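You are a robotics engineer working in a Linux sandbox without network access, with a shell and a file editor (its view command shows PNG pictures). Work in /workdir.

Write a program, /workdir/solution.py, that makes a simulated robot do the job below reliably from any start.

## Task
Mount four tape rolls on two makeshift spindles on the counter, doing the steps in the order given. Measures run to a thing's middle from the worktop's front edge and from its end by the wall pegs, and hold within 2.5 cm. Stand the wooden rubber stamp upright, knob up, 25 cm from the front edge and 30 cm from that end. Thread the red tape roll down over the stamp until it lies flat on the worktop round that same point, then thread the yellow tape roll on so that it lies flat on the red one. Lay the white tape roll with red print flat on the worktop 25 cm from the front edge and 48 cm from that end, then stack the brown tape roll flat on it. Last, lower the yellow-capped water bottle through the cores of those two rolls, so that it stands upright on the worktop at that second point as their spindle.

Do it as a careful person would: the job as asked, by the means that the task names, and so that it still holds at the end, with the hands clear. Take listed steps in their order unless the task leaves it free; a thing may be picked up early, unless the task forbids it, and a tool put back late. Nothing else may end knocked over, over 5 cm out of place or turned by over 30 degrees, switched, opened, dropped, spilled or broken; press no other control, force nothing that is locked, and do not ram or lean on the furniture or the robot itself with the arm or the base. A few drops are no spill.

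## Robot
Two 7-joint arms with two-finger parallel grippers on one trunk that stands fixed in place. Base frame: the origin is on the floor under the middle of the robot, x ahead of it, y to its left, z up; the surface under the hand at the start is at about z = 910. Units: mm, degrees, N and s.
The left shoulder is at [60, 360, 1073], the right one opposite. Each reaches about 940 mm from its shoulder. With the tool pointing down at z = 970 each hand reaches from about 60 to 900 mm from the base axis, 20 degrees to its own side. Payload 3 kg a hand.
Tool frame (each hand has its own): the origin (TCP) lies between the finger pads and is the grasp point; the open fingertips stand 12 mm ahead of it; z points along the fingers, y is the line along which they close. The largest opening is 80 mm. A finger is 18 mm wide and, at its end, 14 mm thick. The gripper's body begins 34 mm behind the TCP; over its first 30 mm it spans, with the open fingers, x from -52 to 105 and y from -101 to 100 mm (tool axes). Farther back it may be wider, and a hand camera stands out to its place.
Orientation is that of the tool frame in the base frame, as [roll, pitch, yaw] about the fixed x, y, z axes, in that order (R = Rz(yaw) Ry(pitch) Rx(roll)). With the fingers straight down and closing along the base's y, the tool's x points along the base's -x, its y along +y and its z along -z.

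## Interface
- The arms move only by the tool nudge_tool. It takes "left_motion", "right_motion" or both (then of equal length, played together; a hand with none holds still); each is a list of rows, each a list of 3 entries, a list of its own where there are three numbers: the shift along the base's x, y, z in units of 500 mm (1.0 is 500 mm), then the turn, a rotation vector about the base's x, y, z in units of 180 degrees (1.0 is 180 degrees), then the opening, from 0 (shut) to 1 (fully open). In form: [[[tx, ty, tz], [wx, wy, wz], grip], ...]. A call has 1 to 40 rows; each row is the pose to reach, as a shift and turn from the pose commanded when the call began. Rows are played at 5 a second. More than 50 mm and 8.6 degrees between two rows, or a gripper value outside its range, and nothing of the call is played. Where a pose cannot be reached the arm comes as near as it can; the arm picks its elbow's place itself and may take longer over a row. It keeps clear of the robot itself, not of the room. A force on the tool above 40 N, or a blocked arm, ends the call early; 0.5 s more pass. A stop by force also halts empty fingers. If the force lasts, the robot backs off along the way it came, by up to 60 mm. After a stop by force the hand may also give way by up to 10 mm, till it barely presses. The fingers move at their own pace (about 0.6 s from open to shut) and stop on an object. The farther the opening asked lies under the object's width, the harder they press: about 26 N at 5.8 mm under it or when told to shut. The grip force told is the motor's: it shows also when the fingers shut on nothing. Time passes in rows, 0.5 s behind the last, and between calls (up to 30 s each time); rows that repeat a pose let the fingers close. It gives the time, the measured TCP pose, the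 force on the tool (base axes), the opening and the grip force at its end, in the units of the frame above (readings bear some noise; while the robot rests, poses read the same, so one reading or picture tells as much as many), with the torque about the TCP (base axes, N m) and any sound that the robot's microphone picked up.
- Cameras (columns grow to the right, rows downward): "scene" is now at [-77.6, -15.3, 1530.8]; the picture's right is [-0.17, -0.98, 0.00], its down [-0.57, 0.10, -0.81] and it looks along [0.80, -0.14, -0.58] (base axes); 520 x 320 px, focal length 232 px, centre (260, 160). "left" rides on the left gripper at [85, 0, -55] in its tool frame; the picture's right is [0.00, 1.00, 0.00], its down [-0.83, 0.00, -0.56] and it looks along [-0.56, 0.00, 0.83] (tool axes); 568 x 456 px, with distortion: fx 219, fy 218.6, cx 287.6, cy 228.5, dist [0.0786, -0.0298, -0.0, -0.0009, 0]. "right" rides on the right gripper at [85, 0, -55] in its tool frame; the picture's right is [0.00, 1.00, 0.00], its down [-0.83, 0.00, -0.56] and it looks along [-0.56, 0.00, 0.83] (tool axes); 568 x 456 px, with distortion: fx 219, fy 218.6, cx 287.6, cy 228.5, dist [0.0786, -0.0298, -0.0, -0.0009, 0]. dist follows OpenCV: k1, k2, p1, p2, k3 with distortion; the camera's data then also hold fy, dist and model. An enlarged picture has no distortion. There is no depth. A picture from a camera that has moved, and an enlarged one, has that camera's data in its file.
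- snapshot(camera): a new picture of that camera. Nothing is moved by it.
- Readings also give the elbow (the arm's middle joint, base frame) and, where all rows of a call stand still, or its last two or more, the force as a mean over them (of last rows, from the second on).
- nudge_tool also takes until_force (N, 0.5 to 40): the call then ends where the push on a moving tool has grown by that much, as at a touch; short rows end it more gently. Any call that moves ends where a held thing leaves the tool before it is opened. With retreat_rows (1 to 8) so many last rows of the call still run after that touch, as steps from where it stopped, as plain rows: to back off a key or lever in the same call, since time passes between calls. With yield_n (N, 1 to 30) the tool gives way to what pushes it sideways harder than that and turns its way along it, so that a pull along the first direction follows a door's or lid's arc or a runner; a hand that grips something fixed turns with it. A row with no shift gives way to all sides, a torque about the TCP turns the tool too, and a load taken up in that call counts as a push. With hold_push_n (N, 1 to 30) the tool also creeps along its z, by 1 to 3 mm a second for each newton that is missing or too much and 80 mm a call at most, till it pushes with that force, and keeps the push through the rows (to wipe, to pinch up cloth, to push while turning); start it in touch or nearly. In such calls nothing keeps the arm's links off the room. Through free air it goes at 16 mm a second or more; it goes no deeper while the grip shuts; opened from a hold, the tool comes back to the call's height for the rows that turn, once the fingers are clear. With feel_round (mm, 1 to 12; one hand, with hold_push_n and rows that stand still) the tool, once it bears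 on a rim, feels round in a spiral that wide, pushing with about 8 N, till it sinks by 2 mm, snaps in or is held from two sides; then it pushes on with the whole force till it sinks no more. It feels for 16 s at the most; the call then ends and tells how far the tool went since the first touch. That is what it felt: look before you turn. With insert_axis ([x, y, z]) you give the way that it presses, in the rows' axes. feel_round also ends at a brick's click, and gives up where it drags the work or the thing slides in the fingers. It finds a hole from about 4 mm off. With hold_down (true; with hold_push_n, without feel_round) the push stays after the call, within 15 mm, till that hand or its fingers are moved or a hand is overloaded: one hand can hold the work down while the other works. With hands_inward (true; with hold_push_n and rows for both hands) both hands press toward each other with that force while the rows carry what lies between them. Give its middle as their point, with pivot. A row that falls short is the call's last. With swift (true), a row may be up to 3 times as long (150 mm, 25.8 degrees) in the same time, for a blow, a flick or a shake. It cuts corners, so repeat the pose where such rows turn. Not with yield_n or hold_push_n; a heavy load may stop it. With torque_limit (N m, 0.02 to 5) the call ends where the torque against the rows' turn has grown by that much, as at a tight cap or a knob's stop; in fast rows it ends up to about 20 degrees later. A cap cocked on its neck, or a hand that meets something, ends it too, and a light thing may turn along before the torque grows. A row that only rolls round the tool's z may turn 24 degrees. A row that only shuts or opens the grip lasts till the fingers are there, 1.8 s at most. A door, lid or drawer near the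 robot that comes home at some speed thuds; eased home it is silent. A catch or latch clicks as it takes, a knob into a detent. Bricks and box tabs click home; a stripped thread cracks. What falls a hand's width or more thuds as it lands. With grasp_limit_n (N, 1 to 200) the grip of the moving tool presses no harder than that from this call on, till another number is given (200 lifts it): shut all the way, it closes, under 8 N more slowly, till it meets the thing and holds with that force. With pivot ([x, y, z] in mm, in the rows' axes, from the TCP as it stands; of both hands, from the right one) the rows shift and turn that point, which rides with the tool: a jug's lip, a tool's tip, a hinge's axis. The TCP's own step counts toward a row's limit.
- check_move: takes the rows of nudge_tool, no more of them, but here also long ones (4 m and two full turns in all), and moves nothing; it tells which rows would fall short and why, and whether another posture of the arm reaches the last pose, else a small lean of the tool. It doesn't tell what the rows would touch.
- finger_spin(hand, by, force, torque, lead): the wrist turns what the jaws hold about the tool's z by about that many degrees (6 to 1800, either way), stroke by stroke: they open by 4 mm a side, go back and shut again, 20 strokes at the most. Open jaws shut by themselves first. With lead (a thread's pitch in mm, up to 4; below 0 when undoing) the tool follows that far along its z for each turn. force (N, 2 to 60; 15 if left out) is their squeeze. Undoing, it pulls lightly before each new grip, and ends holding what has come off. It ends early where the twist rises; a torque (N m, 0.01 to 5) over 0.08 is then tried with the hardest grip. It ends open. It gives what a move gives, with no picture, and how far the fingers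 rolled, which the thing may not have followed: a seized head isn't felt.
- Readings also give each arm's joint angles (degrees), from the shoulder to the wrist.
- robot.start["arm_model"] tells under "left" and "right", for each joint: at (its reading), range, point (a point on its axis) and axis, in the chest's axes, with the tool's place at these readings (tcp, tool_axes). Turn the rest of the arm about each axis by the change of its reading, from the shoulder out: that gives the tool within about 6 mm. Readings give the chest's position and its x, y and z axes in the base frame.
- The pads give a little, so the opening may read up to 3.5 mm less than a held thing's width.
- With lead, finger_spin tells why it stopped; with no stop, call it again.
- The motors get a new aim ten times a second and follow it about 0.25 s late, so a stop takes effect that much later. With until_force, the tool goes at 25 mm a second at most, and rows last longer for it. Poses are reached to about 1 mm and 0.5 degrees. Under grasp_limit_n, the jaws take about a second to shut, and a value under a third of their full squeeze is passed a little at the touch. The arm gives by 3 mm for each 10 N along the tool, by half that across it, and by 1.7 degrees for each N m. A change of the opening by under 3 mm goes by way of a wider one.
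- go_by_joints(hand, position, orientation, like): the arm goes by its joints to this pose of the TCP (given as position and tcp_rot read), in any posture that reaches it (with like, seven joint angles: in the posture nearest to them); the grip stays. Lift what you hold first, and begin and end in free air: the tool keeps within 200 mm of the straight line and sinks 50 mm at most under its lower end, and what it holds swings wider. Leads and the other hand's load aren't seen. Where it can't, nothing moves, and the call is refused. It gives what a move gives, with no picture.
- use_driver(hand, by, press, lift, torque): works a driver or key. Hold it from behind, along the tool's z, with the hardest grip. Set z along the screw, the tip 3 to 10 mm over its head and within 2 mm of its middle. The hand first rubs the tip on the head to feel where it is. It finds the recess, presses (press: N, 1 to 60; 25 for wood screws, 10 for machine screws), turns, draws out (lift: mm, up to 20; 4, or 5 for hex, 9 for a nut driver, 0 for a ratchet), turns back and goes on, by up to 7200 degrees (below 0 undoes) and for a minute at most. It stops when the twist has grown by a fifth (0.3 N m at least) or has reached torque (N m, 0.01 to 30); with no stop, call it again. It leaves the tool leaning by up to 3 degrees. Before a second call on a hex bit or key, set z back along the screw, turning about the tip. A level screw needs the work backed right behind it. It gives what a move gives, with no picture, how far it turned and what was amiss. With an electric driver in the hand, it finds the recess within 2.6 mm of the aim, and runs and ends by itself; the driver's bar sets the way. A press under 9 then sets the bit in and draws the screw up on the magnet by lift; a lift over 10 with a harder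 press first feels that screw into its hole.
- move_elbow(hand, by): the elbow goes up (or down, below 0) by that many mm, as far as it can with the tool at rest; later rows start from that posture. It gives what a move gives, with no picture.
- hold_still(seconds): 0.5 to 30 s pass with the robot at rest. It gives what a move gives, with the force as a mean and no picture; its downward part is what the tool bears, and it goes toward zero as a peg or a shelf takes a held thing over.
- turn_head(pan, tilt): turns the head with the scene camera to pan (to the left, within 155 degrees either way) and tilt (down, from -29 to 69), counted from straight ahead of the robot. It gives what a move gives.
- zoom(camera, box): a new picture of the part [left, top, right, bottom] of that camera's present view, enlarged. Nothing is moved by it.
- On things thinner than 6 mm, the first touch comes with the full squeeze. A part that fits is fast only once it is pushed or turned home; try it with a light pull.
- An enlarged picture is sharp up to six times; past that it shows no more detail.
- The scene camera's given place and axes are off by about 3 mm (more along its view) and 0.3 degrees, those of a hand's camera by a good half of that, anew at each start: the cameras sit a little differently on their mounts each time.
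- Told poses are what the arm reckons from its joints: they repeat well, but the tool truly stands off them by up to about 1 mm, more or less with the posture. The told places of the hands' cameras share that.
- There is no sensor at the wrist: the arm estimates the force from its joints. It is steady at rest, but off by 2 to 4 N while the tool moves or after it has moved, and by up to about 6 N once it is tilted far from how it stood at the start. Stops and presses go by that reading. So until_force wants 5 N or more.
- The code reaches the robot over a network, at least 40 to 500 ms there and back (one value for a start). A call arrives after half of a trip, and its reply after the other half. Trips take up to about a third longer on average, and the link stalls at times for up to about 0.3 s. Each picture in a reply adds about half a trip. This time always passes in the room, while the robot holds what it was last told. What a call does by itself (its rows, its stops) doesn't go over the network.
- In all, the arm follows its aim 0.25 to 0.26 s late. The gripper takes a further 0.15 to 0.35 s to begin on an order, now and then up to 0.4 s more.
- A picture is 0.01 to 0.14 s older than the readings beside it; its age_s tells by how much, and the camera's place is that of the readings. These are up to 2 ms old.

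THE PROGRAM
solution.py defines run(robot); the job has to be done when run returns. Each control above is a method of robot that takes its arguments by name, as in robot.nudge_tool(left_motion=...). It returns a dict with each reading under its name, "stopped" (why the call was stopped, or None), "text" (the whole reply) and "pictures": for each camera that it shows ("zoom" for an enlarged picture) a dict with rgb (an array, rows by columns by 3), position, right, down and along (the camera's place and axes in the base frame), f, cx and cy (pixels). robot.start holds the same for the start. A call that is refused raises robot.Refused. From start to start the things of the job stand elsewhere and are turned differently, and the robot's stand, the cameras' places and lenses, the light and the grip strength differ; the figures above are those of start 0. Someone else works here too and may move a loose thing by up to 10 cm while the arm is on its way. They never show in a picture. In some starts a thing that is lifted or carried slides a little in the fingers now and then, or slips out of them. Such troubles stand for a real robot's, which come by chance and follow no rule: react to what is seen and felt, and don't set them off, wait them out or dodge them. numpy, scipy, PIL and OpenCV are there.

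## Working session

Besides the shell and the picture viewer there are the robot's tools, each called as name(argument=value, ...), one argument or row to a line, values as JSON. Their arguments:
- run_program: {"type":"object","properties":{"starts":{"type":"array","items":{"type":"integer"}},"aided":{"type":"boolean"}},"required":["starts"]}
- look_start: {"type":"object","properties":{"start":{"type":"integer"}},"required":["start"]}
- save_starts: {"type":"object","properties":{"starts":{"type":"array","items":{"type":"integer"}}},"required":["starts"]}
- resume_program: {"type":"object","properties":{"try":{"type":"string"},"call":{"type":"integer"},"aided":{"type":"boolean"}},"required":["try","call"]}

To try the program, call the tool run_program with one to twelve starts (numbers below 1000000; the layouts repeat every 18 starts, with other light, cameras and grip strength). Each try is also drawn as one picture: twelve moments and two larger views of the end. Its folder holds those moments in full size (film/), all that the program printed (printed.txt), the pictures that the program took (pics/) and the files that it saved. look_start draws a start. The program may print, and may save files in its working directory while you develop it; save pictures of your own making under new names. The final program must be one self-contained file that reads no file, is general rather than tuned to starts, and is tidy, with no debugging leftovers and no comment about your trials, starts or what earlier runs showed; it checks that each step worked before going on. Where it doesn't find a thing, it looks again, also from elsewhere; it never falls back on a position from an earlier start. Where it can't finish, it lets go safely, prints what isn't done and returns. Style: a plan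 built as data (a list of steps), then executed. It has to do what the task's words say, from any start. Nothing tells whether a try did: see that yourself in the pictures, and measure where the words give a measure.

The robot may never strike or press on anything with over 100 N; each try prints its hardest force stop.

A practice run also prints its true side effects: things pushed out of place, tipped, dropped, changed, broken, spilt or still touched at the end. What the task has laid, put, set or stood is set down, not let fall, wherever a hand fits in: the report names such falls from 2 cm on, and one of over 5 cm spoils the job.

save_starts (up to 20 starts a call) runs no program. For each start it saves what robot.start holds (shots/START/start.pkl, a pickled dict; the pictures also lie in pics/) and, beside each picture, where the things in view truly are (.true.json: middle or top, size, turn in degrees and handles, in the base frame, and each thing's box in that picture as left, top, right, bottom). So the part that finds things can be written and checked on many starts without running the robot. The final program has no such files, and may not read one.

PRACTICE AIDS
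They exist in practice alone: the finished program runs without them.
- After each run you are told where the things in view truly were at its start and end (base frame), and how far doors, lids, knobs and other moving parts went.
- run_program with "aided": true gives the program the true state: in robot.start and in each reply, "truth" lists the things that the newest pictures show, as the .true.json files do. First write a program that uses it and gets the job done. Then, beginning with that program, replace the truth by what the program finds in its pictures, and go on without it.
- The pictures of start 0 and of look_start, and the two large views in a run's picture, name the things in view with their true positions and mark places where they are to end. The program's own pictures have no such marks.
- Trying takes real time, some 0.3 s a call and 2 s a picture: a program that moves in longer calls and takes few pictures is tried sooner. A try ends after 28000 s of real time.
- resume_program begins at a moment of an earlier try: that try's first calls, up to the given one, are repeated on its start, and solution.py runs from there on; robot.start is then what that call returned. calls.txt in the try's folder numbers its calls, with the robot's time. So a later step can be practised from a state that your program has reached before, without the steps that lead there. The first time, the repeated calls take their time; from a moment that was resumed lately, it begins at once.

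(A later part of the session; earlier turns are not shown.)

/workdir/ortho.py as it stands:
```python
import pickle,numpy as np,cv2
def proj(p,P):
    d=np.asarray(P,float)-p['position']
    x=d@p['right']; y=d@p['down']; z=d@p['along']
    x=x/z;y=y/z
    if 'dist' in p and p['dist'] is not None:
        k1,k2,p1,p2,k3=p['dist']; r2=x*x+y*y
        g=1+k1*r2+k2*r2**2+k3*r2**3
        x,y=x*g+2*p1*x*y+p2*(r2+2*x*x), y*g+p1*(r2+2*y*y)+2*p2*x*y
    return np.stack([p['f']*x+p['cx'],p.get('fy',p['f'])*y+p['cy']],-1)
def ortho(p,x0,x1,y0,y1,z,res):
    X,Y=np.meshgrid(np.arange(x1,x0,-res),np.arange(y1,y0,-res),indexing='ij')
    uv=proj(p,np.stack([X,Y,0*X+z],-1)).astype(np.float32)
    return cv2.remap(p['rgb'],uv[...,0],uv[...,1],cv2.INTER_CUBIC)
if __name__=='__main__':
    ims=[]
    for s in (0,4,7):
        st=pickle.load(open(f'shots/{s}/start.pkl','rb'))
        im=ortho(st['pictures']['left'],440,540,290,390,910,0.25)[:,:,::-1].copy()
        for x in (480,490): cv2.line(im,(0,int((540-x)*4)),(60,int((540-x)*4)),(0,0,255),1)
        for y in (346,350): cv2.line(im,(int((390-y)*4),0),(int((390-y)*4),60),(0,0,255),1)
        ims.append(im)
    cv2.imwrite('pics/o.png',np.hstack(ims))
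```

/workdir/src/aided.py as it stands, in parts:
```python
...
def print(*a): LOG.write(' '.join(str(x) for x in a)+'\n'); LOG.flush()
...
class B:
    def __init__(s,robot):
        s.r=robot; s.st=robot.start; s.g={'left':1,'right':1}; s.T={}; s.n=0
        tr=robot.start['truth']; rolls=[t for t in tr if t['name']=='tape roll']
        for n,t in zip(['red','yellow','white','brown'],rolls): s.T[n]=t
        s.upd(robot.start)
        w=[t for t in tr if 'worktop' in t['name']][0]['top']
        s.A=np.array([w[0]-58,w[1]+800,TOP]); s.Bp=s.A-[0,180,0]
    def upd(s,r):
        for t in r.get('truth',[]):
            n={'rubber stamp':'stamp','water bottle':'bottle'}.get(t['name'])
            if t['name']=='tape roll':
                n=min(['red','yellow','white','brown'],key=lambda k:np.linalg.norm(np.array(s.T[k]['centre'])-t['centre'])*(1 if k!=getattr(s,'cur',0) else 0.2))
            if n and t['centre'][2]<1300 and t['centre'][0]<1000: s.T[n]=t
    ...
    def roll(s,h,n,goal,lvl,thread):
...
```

```bash
cd /workdir; for s in 9 11; do echo; grep -v 'plan\|      stamp' runs/009_start$s/log.txt | sed -n 3,12p | cut -c1-150; done
```

```text
   shut stamp [687.0, -95.0, 949.0] yaw 180.0 tilt 0 | tcp [686.6 -95.2 960.8] in tool [ 1.6 -0.1 11.7] w 28.4 F [-0.4, -2.4, -1.7] t 9.9
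grip 9.3
   lifted stamp [688.0, -95.0, 967.0] yaw 180.0 tilt 0 | tcp [687.7 -95.  979.7] in tool [ 2.  -0.2 12.5] w 28.8 F [-1.1, -1.9, -2.5] t 11.0
   high stamp [667.0, -95.0, 1017.0] yaw 180.0 tilt 0 | tcp [ 666.9  -94.9 1029.9] in tool [ 2.2 -0.1 12.7] w 28.8 F [-2.0, -1.8, -4.0] t 12.3
   over stamp [730.0, 50.0, 1018.0] yaw -170.0 tilt 1 | tcp [ 729.7   50.  1030.2] in tool [ 2.  -0.2 12. ] w 28.8 F [0.2, -2.1, -2.9] t 14.4
   pre stamp [730.0, 50.0, 1019.0] yaw -170.0 tilt 1 | tcp [ 729.7   50.1 1031.1] in tool [ 2.  -0.3 11.9] w 28.8 F [-0.7, -2.0, -2.5] t 15.4
   low stamp [730.0, 50.0, 957.0] yaw -171.0 tilt 0 | tcp [730.   50.1 969. ] in tool [ 2.1 -0.1 11.8] w 28.8 F [0.6, -1.8, -1.5] t 18.8
     STOP stopped in row 7 (right hand): the held thing left the tool; the commanded  [] err [0.  0.  0.8] F [0.1, -1.8, -0.6]
   set stamp [730.0, 50.0, 949.0] yaw -171.0 tilt 0 | tcp [729.7  50.  954. ] in tool [ 0.7 -0.2  5. ] w 24.4 F [0.1, -1.8, -0.6] t 21.1
   open stamp [730.0, 50.0, 949.0] yaw -171.0 tilt 0 | tcp [729.7  50.  954.1] in tool [ 0.7 -0.2  5.1] w 59.4 F [-0.2, -2.1, -1.2] t 23.3

   shut stamp [767.0, -36.0, 949.0] yaw -180.0 tilt 0 | tcp [767.3 -36.6 959.8] in tool [ 2.4  0.4 10.5] w 28.4 F [-0.5, -0.4, 1.6] t 10.9
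grip 13.8
   lifted stamp [767.0, -35.0, 970.0] yaw -180.0 tilt 0 | tcp [767.  -36.3 979.6] in tool [2.3 1.1 9.3] w 28.4 F [-2.5, 0.4, -0.1] t 12.4
   high stamp [747.0, -34.0, 1019.0] yaw -180.0 tilt 0 | tcp [ 747.1  -35.5 1030.4] in tool [ 2.8  1.3 11.1] w 28.3 F [-0.4, 0.0, -0.5] t 14.1
   over stamp [730.0, 51.0, 1020.0] yaw 170.0 tilt 1 | tcp [ 729.8   50.  1030.5] in tool [ 2.4  0.9 10.2] w 28.3 F [0.7, -1.3, 1.0] t 15.9
   pre stamp [730.0, 50.0, 1018.0] yaw 169.0 tilt 1 | tcp [ 730.1   48.9 1028.8] in tool [ 2.7  0.8 10.5] w 28.3 F [-0.5, -0.1, 1.5] t 17.4
   low stamp [730.0, 51.0, 957.0] yaw 170.0 tilt 0 | tcp [729.5  49.2 967.5] in tool [ 2.5  1.6 10.2] w 28.3 F [-0.1, 1.7, 2.2] t 21.1
     STOP stopped in row 6 (left hand): the force on the tool changed by as much as w [] err [ 0.3 -0.8  7.9] F [-0.1, 1.5, 3.1]
   set stamp [730.0, 50.0, 949.0] yaw 170.0 tilt 0 | tcp [730.1  48.2 959.4] in tool [ 3.1  1.3 10. ] w 28.1 F [-0.1, 1.5, 3.1] t 23.4
   open stamp [730.0, 51.0, 949.0] yaw 170.0 tilt 0 | tcp [729.8  49.1 959.5] in tool [ 2.9  1.6 10.1] w 60.1 F [0.2, 0.6, 2.6] t 26.4
```

```bash
cd /workdir; python3 - <<'E'
import glob,re,json,numpy as np
for d in sorted(glob.glob('runs/00[78]_*')):
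    s=d.split('start')[1]
    C=[t['centre'] for c in('scene','left','right') for t in json.load(open(f'shots/{s}/pics/000_{c}.true.json'))['things'] if 'centre' in t]
    for l in open(d+'/log.txt'):
        m=re.match(r'\s+above (\w+) \[(.*?)\]',l)
        if m:
            c=np.array(m[2].split(','),float); e=np.linalg.norm(np.array(C)-c,axis=1).min()
            if e>2: print(d,m[1],c,round(e))
E
python3 - <<'E'
import pickle,numpy as np,cv2
from scipy.spatial.transform import Rotation as Rot
import sys; sys.path.insert(0,'/workdir')
from ortho import proj
ims=[]
for s in range(6):
    st=pickle.load(open(f'/workdir/shots/{s}/start.pkl','rb'))
    for h in ('left','right'):
        p=st['pictures'][h]; R=Rot.from_euler('xyz',st[h+'_tcp_rot'],degrees=True); t=np.array(st[h+'_position'])
        print(s,h,R.inv().apply(p['position']-t).round(1),R.inv().apply(p['along']).round(4),R.inv().apply(p['right']).round(4),p['f'],p['cx'],p['cy'],p['dist'],st[h+'_width'])
        if h=='right': continue
        Z,Y=np.meshgrid(np.arange(32,-25,-.2),np.arange(-75,75,.2),indexing='ij')
        uv=proj(p,t+R.apply(np.stack([0*Z+9,Y,Z],-1).reshape(-1,3))).reshape(*Z.shape,2).astype(np.float32)
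        im=cv2.remap(p['rgb'],uv[...,0],uv[...,1],cv2.INTER_CUBIC)[:,:,::-1].copy()
        for y in(-40,40): cv2.line(im,(int((y+75)*5),0),(int((y+75)*5),285),(0,0,255))
        for z in(12,-6): cv2.line(im,(0,int((32-z)*5)),(750,int((32-z)*5)),(0,0,255))
        ims.append(im)
cv2.imwrite('/workdir/pics/o.png',np.vstack([np.hstack(ims[i:i+2]) for i in(0,2,4)]))
E
```

```text
0 left [ 85.5   0.6 -55.5] [-0.5626  0.0014  0.8268] [ 1.0e-04  1.0e+00 -1.6e-03] 219.0 287.6 228.5 [ 0.0786 -0.0298 -0.     -0.0009  0.    ] 80.0
0 right [ 85.3  -0.  -54.2] [-5.626e-01  8.000e-04  8.267e-01] [-5.0e-04  1.0e+00 -1.3e-03] 219.0 287.6 228.5 [ 0.0786 -0.0298 -0.     -0.0009  0.    ] 80.0
1 left [ 84.9  -0.8 -55.7] [-0.5634 -0.      0.8262] [6.e-04 1.e+00 5.e-04] 219.0 287.6 228.5 [ 0.0786 -0.0298 -0.     -0.0009  0.    ] 80.0
1 right [ 84.7  -0.2 -54. ] [-5.636e-01 -5.000e-04  8.260e-01] [7.0e-04 1.0e+00 1.1e-03] 219.0 287.6 228.5 [ 0.0786 -0.0298 -0.     -0.0009  0.    ] 80.0
2 left [ 84.3   0.3 -55.6] [-0.5625 -0.0016  0.8269] [-0.0011  1.      0.0012] 219.0 287.6 228.5 [ 0.0786 -0.0298 -0.     -0.0009  0.    ] 80.1
2 right [ 85.2   0.4 -53.9] [-5.620e-01 -7.000e-04  8.271e-01] [-6.e-04  1.e+00  4.e-04] 219.0 287.6 228.5 [ 0.0786 -0.0298 -0.     -0.0009  0.    ] 80.1
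3 left [ 84.8   1.1 -56. ] [-0.5618 -0.0013  0.8274] [-2.4e-03  1.0e+00 -2.0e-04] 219.0 287.6 228.5 [ 0.0786 -0.0298 -0.     -0.0009  0.    ] 79.9
3 right [ 85.2   0.4 -53.6] [-5.621e-01 -3.000e-04  8.271e-01] [-0.0024  1.     -0.0012] 219.0 287.6 228.5 [ 0.0786 -0.0298 -0.     -0.0009  0.    ] 79.9
4 left [ 85.6   0.1 -55.8] [-5.632e-01  3.000e-04  8.264e-01] [-2.e-04  1.e+00 -5.e-04] 219.0 287.6 228.5 [ 0.0786 -0.0298 -0.     -0.0009  0.    ] 79.9
4 right [ 85.2  -0.4 -53.9] [-5.638e-01  8.000e-04  8.259e-01] [ 2.e-04  1.e+00 -9.e-04] 219.0 287.6 228.5 [ 0.0786 -0.0298 -0.     -0.0009  0.    ] 79.9
5 left [ 85.5  -1.  -56. ] [-5.630e-01 -7.000e-04  8.265e-01] [0.0012 1.     0.0017] 219.0 287.6 228.5 [ 0.0786 -0.0298 -0.     -0.0009  0.    ] 80.0
5 right [ 84.7  -0.3 -53.7] [-0.5629 -0.0009  0.8265] [0.0011 1.     0.002 ] 219.0 287.6 228.5 [ 0.0786 -0.0298 -0.     -0.0009  0.    ] 80.0
```

View /workdir/pics/o.png

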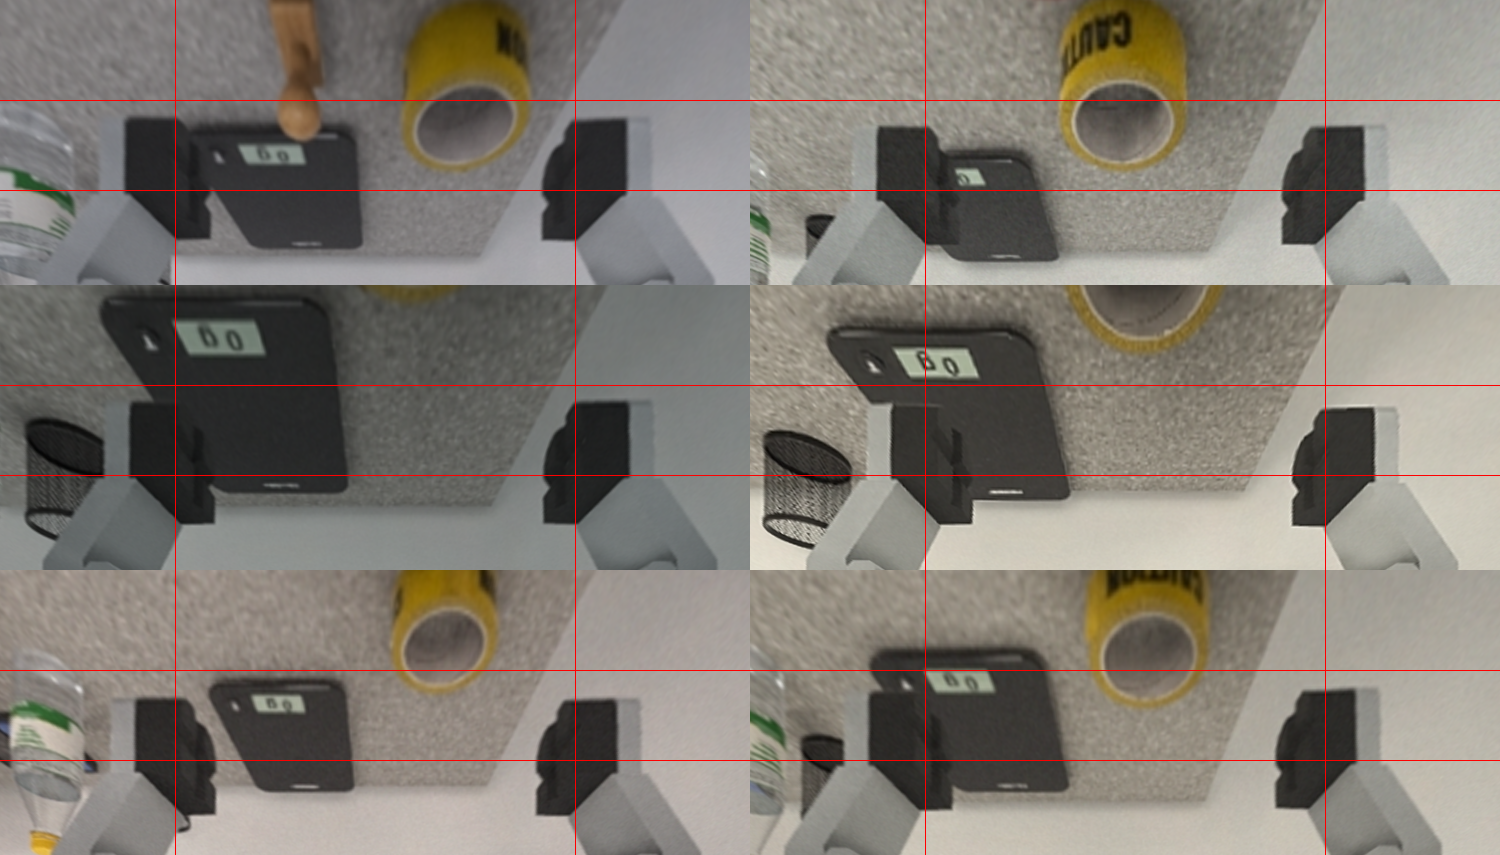

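```bash
cd /workdir; cat > data.py <<'E'
import glob,re,json,numpy as np,cv2
def load(f):
    p=json.load(open(f[:-4]+'.json'))
    p={k:(np.array(v,float) if isinstance(v,list) else v) for k,v in p.items()}
    p['rgb']=cv2.imread(f)[:,:,::-1].copy(); return p
def looks(d):
    fs=[f for f in sorted(glob.glob(d+'/pics/*.png')) if not f.split('/')[-1].startswith('000') and 'scene' not in f]
    L=[]
    for l in open(d+'/log.txt'):
        m=re.match(r'\s+(\w+) (\w+) \[(.*?)\] yaw (\S+) tilt (\S+) \| tcp \[(.*?)\] in tool \[(.*?)\] w (\S+)',l)
        if m: L.append(dict(tag=m[1],name=m[2],c=np.array(m[3].split(','),float),yaw=float(m[4]),tilt=float(m[5]),tcp=np.array(m[6].split(),float),w=float(m[8])))
    for l,f in zip(L,fs): l['f']=f; l['hand']='left' if 'left' in f else 'right'
    return L
E
python3 - <<'E'
import sys; sys.path.insert(0,'/workdir')
from data import *
rows=[]
for d,sel in (('007_start2',['above white','lifted white','pre brown','above bottle']),('008_start6',['above white','pre white','above brown','pre bottle']),('007_start4',['above red','pre red','pre yellow','off yellow'])):
    L=looks('/workdir/runs/'+d)
    rows.append(np.hstack([cv2.resize(cv2.imread([l for l in L if l['tag']+' '+l['name']==s][0]['f']),None,fx=.8,fy=.8,interpolation=cv2.INTER_AREA) for s in sel]))
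cv2.imwrite('/workdir/pics/o.png',np.vstack(rows))
E
```

```text
(no output)
```

View /workdir/pics/o.png

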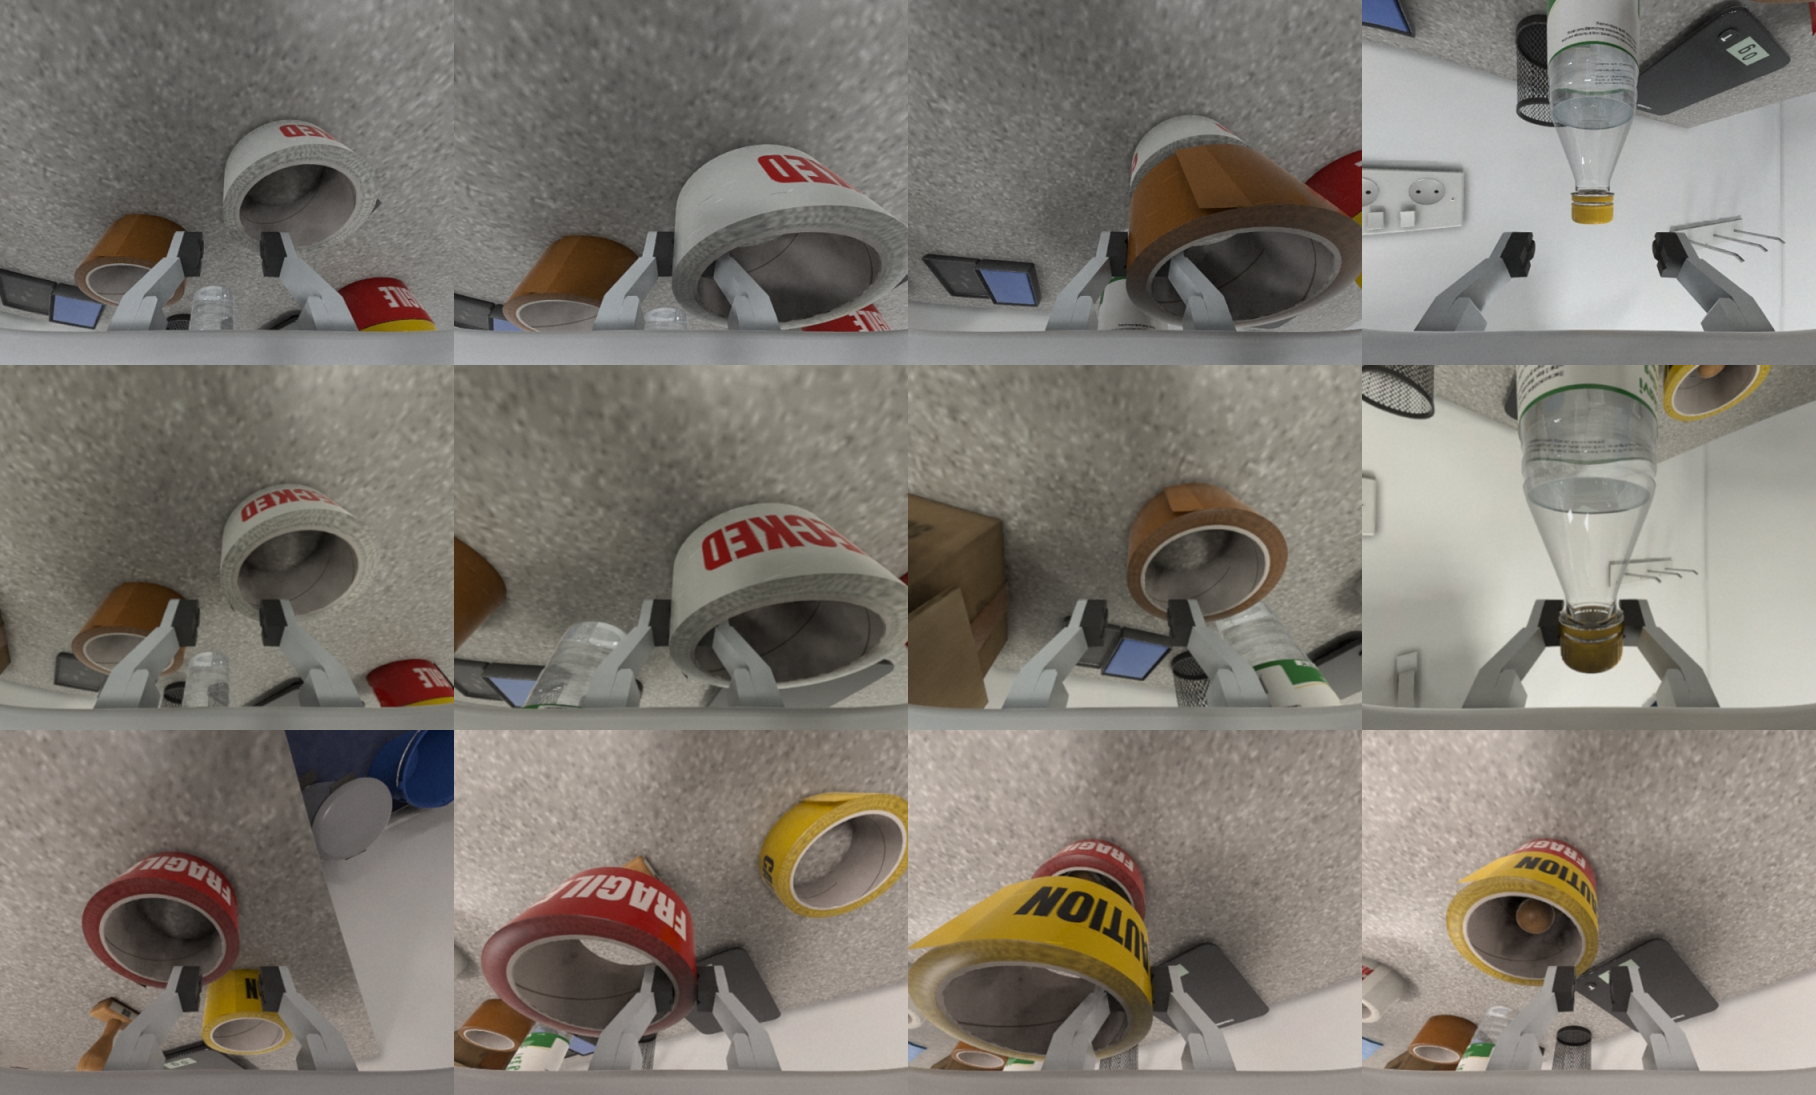

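save_starts(
  starts=[18,19,20,21,22,23,24,25,26,27,28,29,30,31,32,33,34,35,36,37],
)

```text
shots/18: start.pkl, pics/000_scene.true.json, pics/000_right.true.json, pics/000_left.true.json
shots/19: start.pkl, pics/000_scene.true.json, pics/000_right.true.json, pics/000_left.true.json
shots/20: start.pkl, pics/000_scene.true.json, pics/000_right.true.json, pics/000_left.true.json
shots/21: start.pkl, pics/000_scene.true.json, pics/000_right.true.json, pics/000_left.true.json
shots/22: start.pkl, pics/000_scene.true.json, pics/000_right.true.json, pics/000_left.true.json
shots/23: start.pkl, pics/000_scene.true.json, pics/000_right.true.json, pics/000_left.true.json
shots/24: start.pkl, pics/000_scene.true.json, pics/000_right.true.json, pics/000_left.true.json
shots/25: start.pkl, pics/000_scene.true.json, pics/000_right.true.json, pics/000_left.true.json
shots/26: start.pkl, pics/000_scene.true.json, pics/000_right.true.json, pics/000_left.true.json
shots/27: start.pkl, pics/000_scene.true.json, pics/000_right.true.json, pics/000_left.true.json
shots/28: start.pkl, pics/000_scene.true.json, pics/000_right.true.json, pics/000_left.true.json
shots/29: start.pkl, pics/000_scene.true.json, pics/000_right.true.json, pics/000_left.true.json
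shots/30: start.pkl, pics/000_scene.true.json, pics/000_right.true.json, pics/000_left.true.json
shots/31: start.pkl, pics/000_scene.true.json, pics/000_right.true.json, pics/000_left.true.json
shots/32: start.pkl, pics/000_scene.true.json, pics/000_right.true.json, pics/000_left.true.json
shots/33: start.pkl, pics/000_scene.true.json, pics/000_right.true.json, pics/000_left.true.json
shots/34: start.pkl, pics/000_scene.true.json, pics/000_right.true.json, pics/000_left.true.json
shots/35: start.pkl, pics/000_scene.true.json, pics/000_right.true.json, pics/000_left.true.json
shots/36: start.pkl, pics/000_scene.true.json, pics/000_right.true.json, pics/000_left.true.json
shots/37: start.pkl, pics/000_scene.true.json, pics/000_right.true.json, pics/000_left.true.json
```

```bash
cd /workdir
cat > src/p0_base.py <<'E'
"""Mount four tape rolls on two makeshift spindles: a rubber stamp and a water bottle.

Lengths are in mm and angles in degrees. A pose is a 4 x 4 matrix in the robot's base frame;
a thing's own frame has its origin in the middle of its foot and its z along its axis.
"""
from dataclasses import dataclass
from itertools import product

import cv2
import numpy as np
from scipy import ndimage
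from scipy.spatial.transform import Rotation

# ------------------------------------------------------------------------------------ the plan


@dataclass(frozen=True)
class Step:
    words: str
    thing: str
    spot: tuple        # from the worktop's front edge, and from its end by the wall pegs
    height: float = 0  # of the thing's foot over the worktop
    centre_on: str = None


FIRST_SPOT, SECOND_SPOT = (250, 300), (250, 480)
PLAN = [
    Step("stand the rubber stamp upright on the first point", "stamp", FIRST_SPOT),
    Step("thread the red roll down over the stamp", "red", FIRST_SPOT, 0, "stamp"),
    Step("thread the yellow roll on to the red one", "yellow", FIRST_SPOT, 50, "red"),
    Step("lay the white roll on the second point", "white", SECOND_SPOT),
    Step("stack the brown roll on the white one", "brown", SECOND_SPOT, 50, "white"),
    Step("lower the bottle through both cores", "bottle", SECOND_SPOT, 0, "brown"),
]

# ------------------------------------------------------------------------------------ geometry

WORKTOP_Z = 910.0
UP = np.array([0.0, 0.0, 1.0])


def pose_of(position=(0, 0, 0), rotation=None):
    pose = np.eye(4)
    pose[:3, 3] = position
    if rotation is not None:
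        pose[:3, :3] = rotation
    return pose


def turn(axes, *angles):
    """Rotation matrix of turns about the named axes, each about the axes turned so far."""
    return Rotation.from_euler(axes, list(angles), degrees=True).as_matrix().reshape(3, 3)


def pointing(yaw, lean=0.0):
    """Tool orientation: fingers down, then leant away from the camera's side, then turned."""
    return turn("ZY", yaw, 180 - lean)


def place(pose, points):
    return points @ pose[:3, :3].T + pose[:3, 3]


def shifted(pose, shift):
    return pose_of(pose[:3, 3] + shift, pose[:3, :3])


def inverse(pose):
    return pose_of(-pose[:3, :3].T @ pose[:3, 3], pose[:3, :3].T)


def unit(vectors):
    return vectors / (np.linalg.norm(vectors, axis=-1, keepdims=True) + 1e-12)


def tilt_of(pose):
    return np.degrees(np.arccos(np.clip(pose[2, 2], -1, 1)))


def level(pose):
    """The least rotation that stands the pose's z upright."""
    axis = np.cross(pose[:3, 2], UP)
    return Rotation.from_rotvec(unit(axis) * np.radians(tilt_of(pose))).as_matrix()


def apart(a, b):
    """Distance in plan between two poses."""
    return np.linalg.norm(a[:2, 3] - b[:2, 3])


def ring(radius, z, count=64):
    angles = np.linspace(0, 2 * np.pi, count, endpoint=False)
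    return np.c_[radius * np.cos(angles), radius * np.sin(angles), np.full(count, float(z))]


def lathe(profile, count=64):
    return np.vstack([ring(radius, z, count) for radius, z in profile])


def rounded_block(half_x, half_y, bottom, top, radius):
    ball = lathe([(radius * np.cos(a), radius * np.sin(a)) for a in np.radians([-90, -45, 0, 45, 90])], 8)
    middles = product((radius - half_x, half_x - radius), (radius - half_y, half_y - radius),
                      (bottom + radius, top - radius))
    return np.vstack([ball + middle for middle in middles])


def skin(profile, spacing=7.0):
    """Points all over a turned surface."""
    rings = []
    for start, end in zip(profile, profile[1:]):
        for radius, z in np.linspace(start, end, int(np.hypot(*np.subtract(end, start)) / spacing) + 2):
            rings.append(ring(radius, z, int(2 * np.pi * radius / spacing) + 1))
    return np.unique(np.vstack(rings).round(1), axis=0)


# ---------------------------------------------------------------------------------- the things

LIGHT = np.array([1, 1, 1]) / 3
RED, YELLOW, ORANGE, GREEN = np.array([[1, -.5, -.5], [.5, .5, -1], [1, 0, -1], [-.8, 1, -.2]])
CORE_RADIUS, TAPE_RADIUS, ROLL_RADIUS, ROLL_HEIGHT = 38.0, 40.5, 50.3, 50.0


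@dataclass(frozen=True, eq=False)
class Shape:
    kind: str
    hue: tuple      # range of hue, and least saturation, of its telling colour
    tint: np.ndarray  # weights of red, green and blue that set it off from grey
    tinted: list    # convex parts of that colour
    bulk: list      # convex parts that hide what lies behind it
    points: np.ndarray
    height: float
    radius: float


def roll_shape(hue, tint):
    drum = [lathe([(ROLL_RADIUS, 0), (ROLL_RADIUS, ROLL_HEIGHT)])]
    points = skin([(CORE_RADIUS, 0), (ROLL_RADIUS, 0), (ROLL_RADIUS, ROLL_HEIGHT), (CORE_RADIUS, ROLL_HEIGHT)], 9)
    return Shape("roll", hue, tint, drum, drum, points, ROLL_HEIGHT, ROLL_RADIUS)


def stamp_shape():
    neck = [(8.8, 17), (7.2, 35)]
    knob = [(7.2, 35), (15.5, 57), (15.8, 61), (15.2, 66), (12.5, 71.5), (0, 78)]
    parts = [rounded_block(31, 16, 3, 17.5, 2.5), lathe(neck, 24), lathe(knob, 40)]
    block = np.array(list(product(np.linspace(-31, 31, 7), (-16, 0, 16), (0, 17))))
    return Shape("stamp", (42, 72, .35), ORANGE, parts, parts, np.vstack([block, skin(neck + knob[1:], 5)]), 78, 35)


def bottle_shape():
    body = [(28, 0), (32, 6), (32, 132), (13, 190)]
    cap = [(15.6, 195), (15.6, 214), (14.5, 215.3)]
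    return Shape("bottle", (70, 100, .6), YELLOW, [lathe(cap, 40)], [lathe(body, 24), lathe(cap, 24)],
                 skin(body + cap, 9), 215, 32)


SHAPES = {
    "red": roll_shape((-25, 22, .45), RED),
    "yellow": roll_shape((70, 100, .45), YELLOW),
    "brown": roll_shape((40, 72, .4), ORANGE),
    "white": roll_shape((-25, 22, .45), LIGHT),
    "stamp": stamp_shape(),
    "bottle": bottle_shape(),
}
LABEL_RADIUS, LABEL_FOOT, LABEL_TOP = 32.2, 57.0, 105.0

# ------------------------------------------------------------------------------------ the hand

# Boxes in the tool frame, each as its ranges of x, y and z.
HAND_BODY = np.array([
    [(-23, 23), (-104, 104), (-122, -34)],   # slab that carries the fingers
    [(-53, -23), (-18, 18), (-82, -42)],     # box on its back
    [(75, 112), (-16, 16), (-82, -46)],      # camera
    [(23, 80), (-8, 8), (-97, -62)],         # camera's bracket
    [(-46, 46), (-46, 46), (-260, -100)],    # wrist
    [(-30, 30), (0, 92), (-152, -108)],      # grip on the wrist
], float)
FINGER_SLICES = [(0, 14.5, -7, 12), (5, 18, -13, -7), (8, 22, -20, -13), (10, 26, -34, -20)]


def finger_boxes(opening):
    return np.array([[(-9.5, 9.5), sorted((side * (opening / 2 + inner), side * (opening / 2 + outer))), (top, tip)]
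                     for side in (1, -1) for inner, outer, top, tip in FINGER_SLICES])


def box_corners(box):
    return np.array(list(product(*box)), float)


def box_distance(boxes, points):
    """Signed distance from the nearest box to the nearest point."""
    if not len(points):
        return np.inf
    over = np.abs(points[:, None] - boxes.mean(2)) - np.ptp(boxes, axis=2) / 2
    return (np.linalg.norm(np.maximum(over, 0), axis=2) + np.minimum(over.max(2), 0)).min()


E
cat > src/p1_vision.py <<'E'
# ------------------------------------------------------------------------------------ pictures


class View:
    """A picture, white-balanced, with its camera's place and what is known to stand in the way."""

    def __init__(self, picture, white=1.0, shift=(0, 0, 0)):
        self.rgb = (picture["rgb"] / np.asarray(white)).astype(np.float32)
        self.axes = unit(np.array([picture[key] for key in ("right", "down", "along")], float))
        self.position = np.asarray(picture["position"], float) + shift
        self.focal = np.array([picture["f"], picture.get("fy") or picture["f"]], float)
        self.centre = np.array([picture["cx"], picture["cy"]], float) - 0.5
        self.dist = np.zeros(5) if picture.get("dist") is None else np.asarray(picture["dist"], float)
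        self.size = np.array(self.rgb.shape[1::-1])
        self.blind = []

    def flat(self, points):
        """Points as seen through an ideal lens of focal length 1, and their depths."""
        local = (points - self.position) @ self.axes.T
        depth = np.maximum(local[..., 2], 1.0)
        return local[..., :2] / depth[..., None], depth

    def pixels(self, flat):
        x, y = np.moveaxis(np.clip(flat, -1.8, 1.8), -1, 0)
        k1, k2, p1, p2, k3 = self.dist
        r2 = np.minimum(x * x + y * y, 3.0)
        gain = 1 + r2 * (k1 + r2 * (k2 + r2 * k3))
        bent = np.stack([x * gain + 2 * p1 * x * y + p2 * (r2 + 2 * x * x),
                         y * gain + p1 * (r2 + 2 * y * y) + 2 * p2 * x * y], -1)
        return bent * self.focal + self.centre

    def project(self, points):
        return self.pixels(self.flat(points)[0])

    def ray(self, pixel):
        flat = (np.asarray(pixel) - self.centre) / self.focal
        for _ in range(8):
            flat = flat + (pixel - self.pixels(flat)) / self.focal
        return unit(np.r_[flat, 1] @ self.axes)

    def at_height(self, pixel, z):
        ray = self.ray(pixel)
        return self.position + ray * (z - self.position[2]) / min(ray[2], -0.02)

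    def sample(self, pixels, image=None):
        pixels = pixels.astype(np.float32)
        return cv2.remap(self.rgb if image is None else image, pixels[..., 0], pixels[..., 1], cv2.INTER_LINEAR,
                         borderMode=cv2.BORDER_REPLICATE)

    def hull(self, points):
        """Outline of a convex part: its corners in the ideal picture, and their indices."""
        flat = self.flat(points)[0]
        order = cv2.convexHull(flat.astype(np.float32), returnPoints=False)[:, 0]
        return flat[order], order

    def shows(self, points, blind=()):
        """Which of the points lie in the picture and are not hidden."""
        flat, depth = self.flat(points)
        pixels = self.pixels(flat)
        seen = (depth > 20) & (pixels > 3).all(-1) & (pixels < self.size - 4).all(-1)
        for corners in [*self.blind, *blind]:
            seen &= ~within(corners, flat, 3 / self.focal[0])
        return seen

    def colour_mask(self, hue):
        logs = np.log(cv2.GaussianBlur(self.rgb, (0, 0), 0.8) + 0.04)
        return has_hue(logs, hue)


def has_hue(logs, hue):
    warm, yellow = logs[..., 0] - logs[..., 1], logs[..., 1] - logs[..., 2]
    angle = (np.degrees(np.arctan2(yellow, warm)) - hue[0]) % 360
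    return (angle < hue[1] - hue[0]) & (np.hypot(warm, yellow) > hue[2])


def outward(corners):
    sides = np.roll(corners, -1, 0) - corners
    return unit(np.c_[sides[:, 1], -sides[:, 0]])


def within(corners, flat, margin):
    normals = outward(corners)
    return (flat @ normals.T - (corners * normals).sum(1) < margin).all(-1)


def white_point(picture):
    """The colour of mid grey in a picture of a mostly grey room."""
    pixels = picture["rgb"].reshape(-1, 3).astype(float)
    pixels = pixels[(pixels.min(1) > 50) & (pixels.max(1) < 245)]
    cast = np.median(pixels / pixels.mean(1, keepdims=True), axis=0)
    return cast * np.median(pixels.mean(1))


def hand_outlines(view, tool, opening):
    """What a hand hides from its own camera."""
    boxes = [*finger_boxes(opening), [(-23, 23), (-104, 104), (-60, -34)]]
    return [view.hull(place(tool, box_corners(box)))[0] for box in boxes]


# ------------------------------------------------------------------- fitting outlines to edges


def silhouette(view, pose, parts, tint, spacing=3.0):
    """Edge points (place in the thing, outward normal in the picture, tint) round convex parts."""
    hulls = [view.hull(place(pose, part)) for part in parts]
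    rows = []
    for part, (corners, order) in zip(parts, hulls):
        loop = part[np.r_[order, order[0]]]
        run = np.r_[0, np.cumsum(np.linalg.norm(np.diff(loop, axis=0), axis=1) + 1e-6)]
        marks = np.arange(spacing / 2, run[-1], spacing)
        points = np.stack([np.interp(marks, run, column) for column in loop.T], 1)
        normals = outward(corners)[np.searchsorted(run, marks) - 1]
        flat = view.flat(place(pose, points))[0]
        free = np.ones(len(points), bool)
        for other, _ in hulls:
            if other is not corners:
                free &= ~within(other, flat, 1.5 / view.focal[0])
        rows.append(np.c_[points, normals, np.tile(tint, (len(points), 1))][free])
    return np.vstack(rows)


def line_edge(view, pose, points, along, across, tint):
    """Edge points of a line on a surface; the tint falls in the direction `across`."""
    here, ahead, aside = (view.flat(place(pose, points + step))[0] for step in (0, along, across))
    normals = unit((ahead - here) @ [[0, -1], [1, 0]])
    normals *= np.sign(((aside - here) * normals).sum(1, keepdims=True))
    return np.c_[points, normals, np.tile(tint, (len(points), 1))]


def edges_of(name, view, pose):
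    """The edges that a thing at this pose shows to the camera."""
    shape, eye = SHAPES[name], place(inverse(pose), view.position)
    radial = ring(1, 0, 72)
    along = np.cross(UP, radial)
    rows = [silhouette(view, pose, shape.tinted, shape.tint, 4.0 if shape.kind == "roll" else 2.5)]
    if shape.kind == "roll" and not -5 < eye[2] < ROLL_HEIGHT + 5:
        face = UP * ROLL_HEIGHT * (eye[2] > 0)
        rows.append(line_edge(view, pose, CORE_RADIUS * radial + face, along, -radial, LIGHT))
        if name != "white":
            rows.append(line_edge(view, pose, TAPE_RADIUS * radial + face, along, radial, LIGHT - shape.tint / 2))
    if shape.kind == "bottle":
        for z in (LABEL_FOOT, LABEL_TOP):
            points = LABEL_RADIUS * radial + z * UP
            facing = (unit(eye - points) * radial).sum(1) > 0.1
            rows.append(line_edge(view, pose, points, along, -UP, GREEN)[facing])
    return np.vstack(rows)


def seek_edges(view, pixels, normals, tints, reach):
    """Offset along each normal, within `reach` pixels, of the best fall in tint, and its contrast."""
    half = int(min(2 * reach.max(), 24)) + 1
    step = np.maximum(reach / half, 0.5)
    offsets = np.arange(-half - 5, half + 6) * step[:, None]
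    tangents = normals @ [[0, -1], [1, 0]]
    line = pixels[:, None] + offsets[..., None] * normals[:, None]
    colours = sum(view.sample(line + side * tangents[:, None]) for side in (-1.2, 0, 1.2)) / 3
    value = np.einsum("nkc,nc->nk", colours, tints)
    fall = -ndimage.gaussian_filter1d(value, 1.6, axis=1, order=1, mode="nearest") * 4
    fall /= colours.mean((1, 2))[:, None] + 0.15
    peak = (fall >= np.roll(fall, 1, 1)) & (fall > np.roll(fall, -1, 1)) & (np.abs(offsets) <= reach[:, None])
    merit = np.where(peak, np.minimum(fall, 0.25 + fall / 10) * (1 - 0.6 * (offsets / reach[:, None]) ** 2), -1)
    rows, best = np.arange(len(pixels)), merit[:, 1:-1].argmax(1) + 1
    before, top, after = (fall[rows, best + k] for k in (-1, 0, 1))
    between = np.clip((before - after) / (2 * np.minimum(before - 2 * top + after, -1e-9)), -0.5, 0.5)
    return offsets[rows, best] + between * step, np.where(peak[rows, best], top, 0)


@dataclass
class Fit:
    pose: np.ndarray
    support: float  # share of the edges in view that were found where they should be
    seen: float     # share of the thing's edges that were in view


LOOSE = (30, 30, 30, 20, 20, 20)     # how far a fit may shift along and turn about x, y and z
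STANDING = (30, 30, .2, .05, .05, 20)


def fit_outline(outline, views, pose, middle, slack=STANDING, reaches=(8, 5, 3, 2, 1.5, 1.2)):
    """Move a pose until the edges outline(view, pose) lie on the pictures' edges.

    `views` pairs each view with further outlines that hide parts of it.
    """
    moved, support, seen = np.zeros(6), 0.0, 0.0
    prior = np.diag(1 / np.square(slack, dtype=float))
    for reach in reaches:
        pivot = place(pose, middle)
        slopes, misses, contrasts, grains, total = [], [], [], [], 0
        for view, blind in views:
            edges = outline(view, pose)
            total += len(edges)
            edges = edges[view.shows(place(pose, edges[:, :3]), blind)]
            if not len(edges):
                continue
            points, normals = place(pose, edges[:, :3]), edges[:, 3:5]
            flat, depth = view.flat(points)
            pixels = view.pixels(flat)
            tangents = view.pixels(flat + 1e-3 * normals @ [[0, -1], [1, 0]]) - pixels
            normals = unit(tangents @ [[0, 1], [-1, 0]])
            push = np.stack([((view.project(points + axis * 0.1) - pixels) * normals).sum(1) * 10
                             for axis in np.eye(3)], 1)
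            scale = np.linalg.norm(push, axis=1)
            offset, contrast = seek_edges(view, pixels, normals, edges[:, 5:], np.maximum(reach * scale, 2.0))
            push /= scale[:, None]
            slopes.append(np.c_[push, np.radians(np.cross(points - pivot, push))])
            misses.append(offset / scale)
            contrasts.append(contrast)
            grains.append(np.maximum(0.7 / scale, 0.45))
        if sum(map(len, misses)) < 12:
            return Fit(pose, 0.0, 0.0)
        slope, miss, contrast, grain = map(np.concatenate, (slopes, misses, contrasts, grains))
        trust = np.clip((contrast - 0.02) / 0.08, 0, 1) / grain ** 2
        change = np.zeros(6)
        for width in np.geomspace(reach, reach / 4, 5):
            weight = trust / (1 + ((miss - slope @ change) / np.maximum(width, grain)) ** 2) ** 2
            change = np.linalg.solve(slope.T * weight @ slope + prior, slope.T * weight @ miss - prior @ moved)
        moved += change
        rotation = Rotation.from_rotvec(change[3:], degrees=True).as_matrix()
        pose = pose_of(pivot + change[:3] - rotation @ pivot, rotation) @ pose
        support = np.mean((np.abs(miss - slope @ change) < 1.8 * grain) & (contrast > 0.04))
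        seen = len(miss) / total
    return Fit(pose, support, seen)


def hidden_by(view, name, pose, others):
    """Outlines of the other things that stand before this one."""
    def distance(thing, at):
        return np.linalg.norm(place(at, UP * min(SHAPES[thing].height, 60) / 2) - view.position)

    return [view.hull(place(at, part))[0] for other, at in others.items()
            if other != name and distance(other, at) < distance(name, pose) for part in SHAPES[other].bulk]


def fit_thing(name, views, pose, others=None, **options):
    views = [(view, hidden_by(view, name, pose, others or {})) for view in views]
    return fit_outline(lambda view, at: edges_of(name, view, at), views, pose, UP * SHAPES[name].height / 2, **options)


PAD_BACK, PAD_TOP = 10.3, -6.0


def camera_offset(view, tool, opening):
    """How far a hand's camera sits off its told place, in tool axes, judged by the black pads."""
    def pad_edges(view, pose):
        rows = []
        for side in (1, -1):
            y = side * (opening / 2 + PAD_BACK)
            upright, inward = np.linspace((9, y, PAD_TOP + 2), (9, y, 7), 14), np.array([0, -side, 0])
            rows.append(line_edge(view, pose, upright, UP, inward, -(-LIGHT)))
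            across = np.linspace((7, y, PAD_TOP), (-6, y, PAD_TOP), 14)
            rows.append(line_edge(view, pose, across, np.array([1, 0, 0]), UP, LIGHT))
        return np.vstack(rows)

    fit = fit_outline(pad_edges, [(view, [])], tool, np.zeros(3), (5, 5, 5, .01, .01, .01), (6, 4, 2, 1, 1))
    return -place(inverse(tool), fit.pose[:3, 3]), fit.support


E
sed -i 's/-(-LIGHT)/LIGHT/' src/p1_vision.py
cat > lib.py <<'E'
import glob,pickle,json,numpy as np,cv2
exec(''.join(open(f).read() for f in sorted(glob.glob('/workdir/src/p[0-9]_*.py'))),globals())
def tool_of(r,h): return pose_of(r[h+'_position'],Rotation.from_euler('xyz',r[h+'_tcp_rot'],degrees=True).as_matrix())
def start(s): return pickle.load(open(f'/workdir/shots/{s}/start.pkl','rb'))
def truth(s):
    T={}
    for c in('scene','left','right'):
        th=json.load(open(f'/workdir/shots/{s}/pics/000_{c}.true.json'))['things']
        r=[t for t in th if t['name']=='tape roll']
        if len(r)==4:
            for n,t in zip(['red','yellow','white','brown'],r): T[n]=pose_of(t['centre'][:2]+[910])
        for t in th:
            if t['name']=='rubber stamp': T['stamp']=pose_of(t['centre'][:2]+[910],turn('Z',t['yaw']))
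            if t['name']=='water bottle' and t['centre'][2]<1100: T['bottle']=pose_of(t['centre'][:2]+[910])
            if 'worktop' in t['name']: T['corner']=np.array([t['top'][0]-308,t['top'][1]+1100])
    return T
def draw(view,items,sc=2,crop=None):
    im=np.clip(view.rgb*140,0,255).astype(np.uint8)[:,:,::-1]; im=cv2.resize(im,None,fx=sc,fy=sc,interpolation=cv2.INTER_CUBIC); U=[]
    for n,p in items:
        e=edges_of(n,view,p); P=place(p,e[:,:3]); ok=view.shows(P); uv=(view.project(P)+.5)*sc-.5; U.append(uv)
        for u,o in zip(uv,ok): cv2.circle(im,(int(round(u[0])),int(round(u[1]))),1,(0,255,0) if o else (255,0,0),-1)
    if crop:
        U=np.vstack(U); c=(U.max(0)+U.min(0))/2; im=cv2.getRectSubPix(im,crop,tuple(map(float,c.round()+.5)))
    return im
E
cat > t_cal.py <<'E'
from lib import *
O=[]
for s in range(38):
    st=start(s)
    for h in('left','right'):
        p=st['pictures'][h]; v=View(p,white_point(p)); T=tool_of(st,h)
        o,q=camera_offset(v,T,st[h+'_width']); O.append([*o,q,*place(inverse(T),v.position)])
O=np.array(O); np.set_printoptions(precision=2,suppress=True)
for i in(0,1): print(O[i::2].mean(0),O[i::2].std(0),O[i::2,3].min())
print(O[:8])
E
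python3 t_cal.py
```

```text
[  1.75   0.24  -1.68   1.    85.02  -0.03 -55.73] [1.19 1.26 1.45 0.   0.58 0.56 0.22] 1.0
[  1.38   0.21  -3.18   1.    85.07   0.   -53.87] [1.58 1.07 1.7  0.   0.4  0.34 0.24] 1.0
[[  0.24  -0.34  -0.13   1.    85.5    0.55 -55.5 ]
 [ -0.03  -1.48  -2.54   1.    85.3    0.   -54.2 ]
 [  2.52   0.79  -0.39   1.    84.9   -0.85 -55.7 ]
 [  4.41   1.81  -4.85   1.    84.7   -0.25 -54.  ]
 [  0.7   -1.01  -0.87   1.    84.3    0.3  -55.6 ]
 [  2.44  -1.39  -4.62   1.    85.2    0.4  -53.9 ]
 [  3.07  -1.81  -1.91   1.    84.8    1.1  -56.  ]
 [  1.74  -1.07  -1.95   1.    85.2    0.4  -53.6 ]]
```

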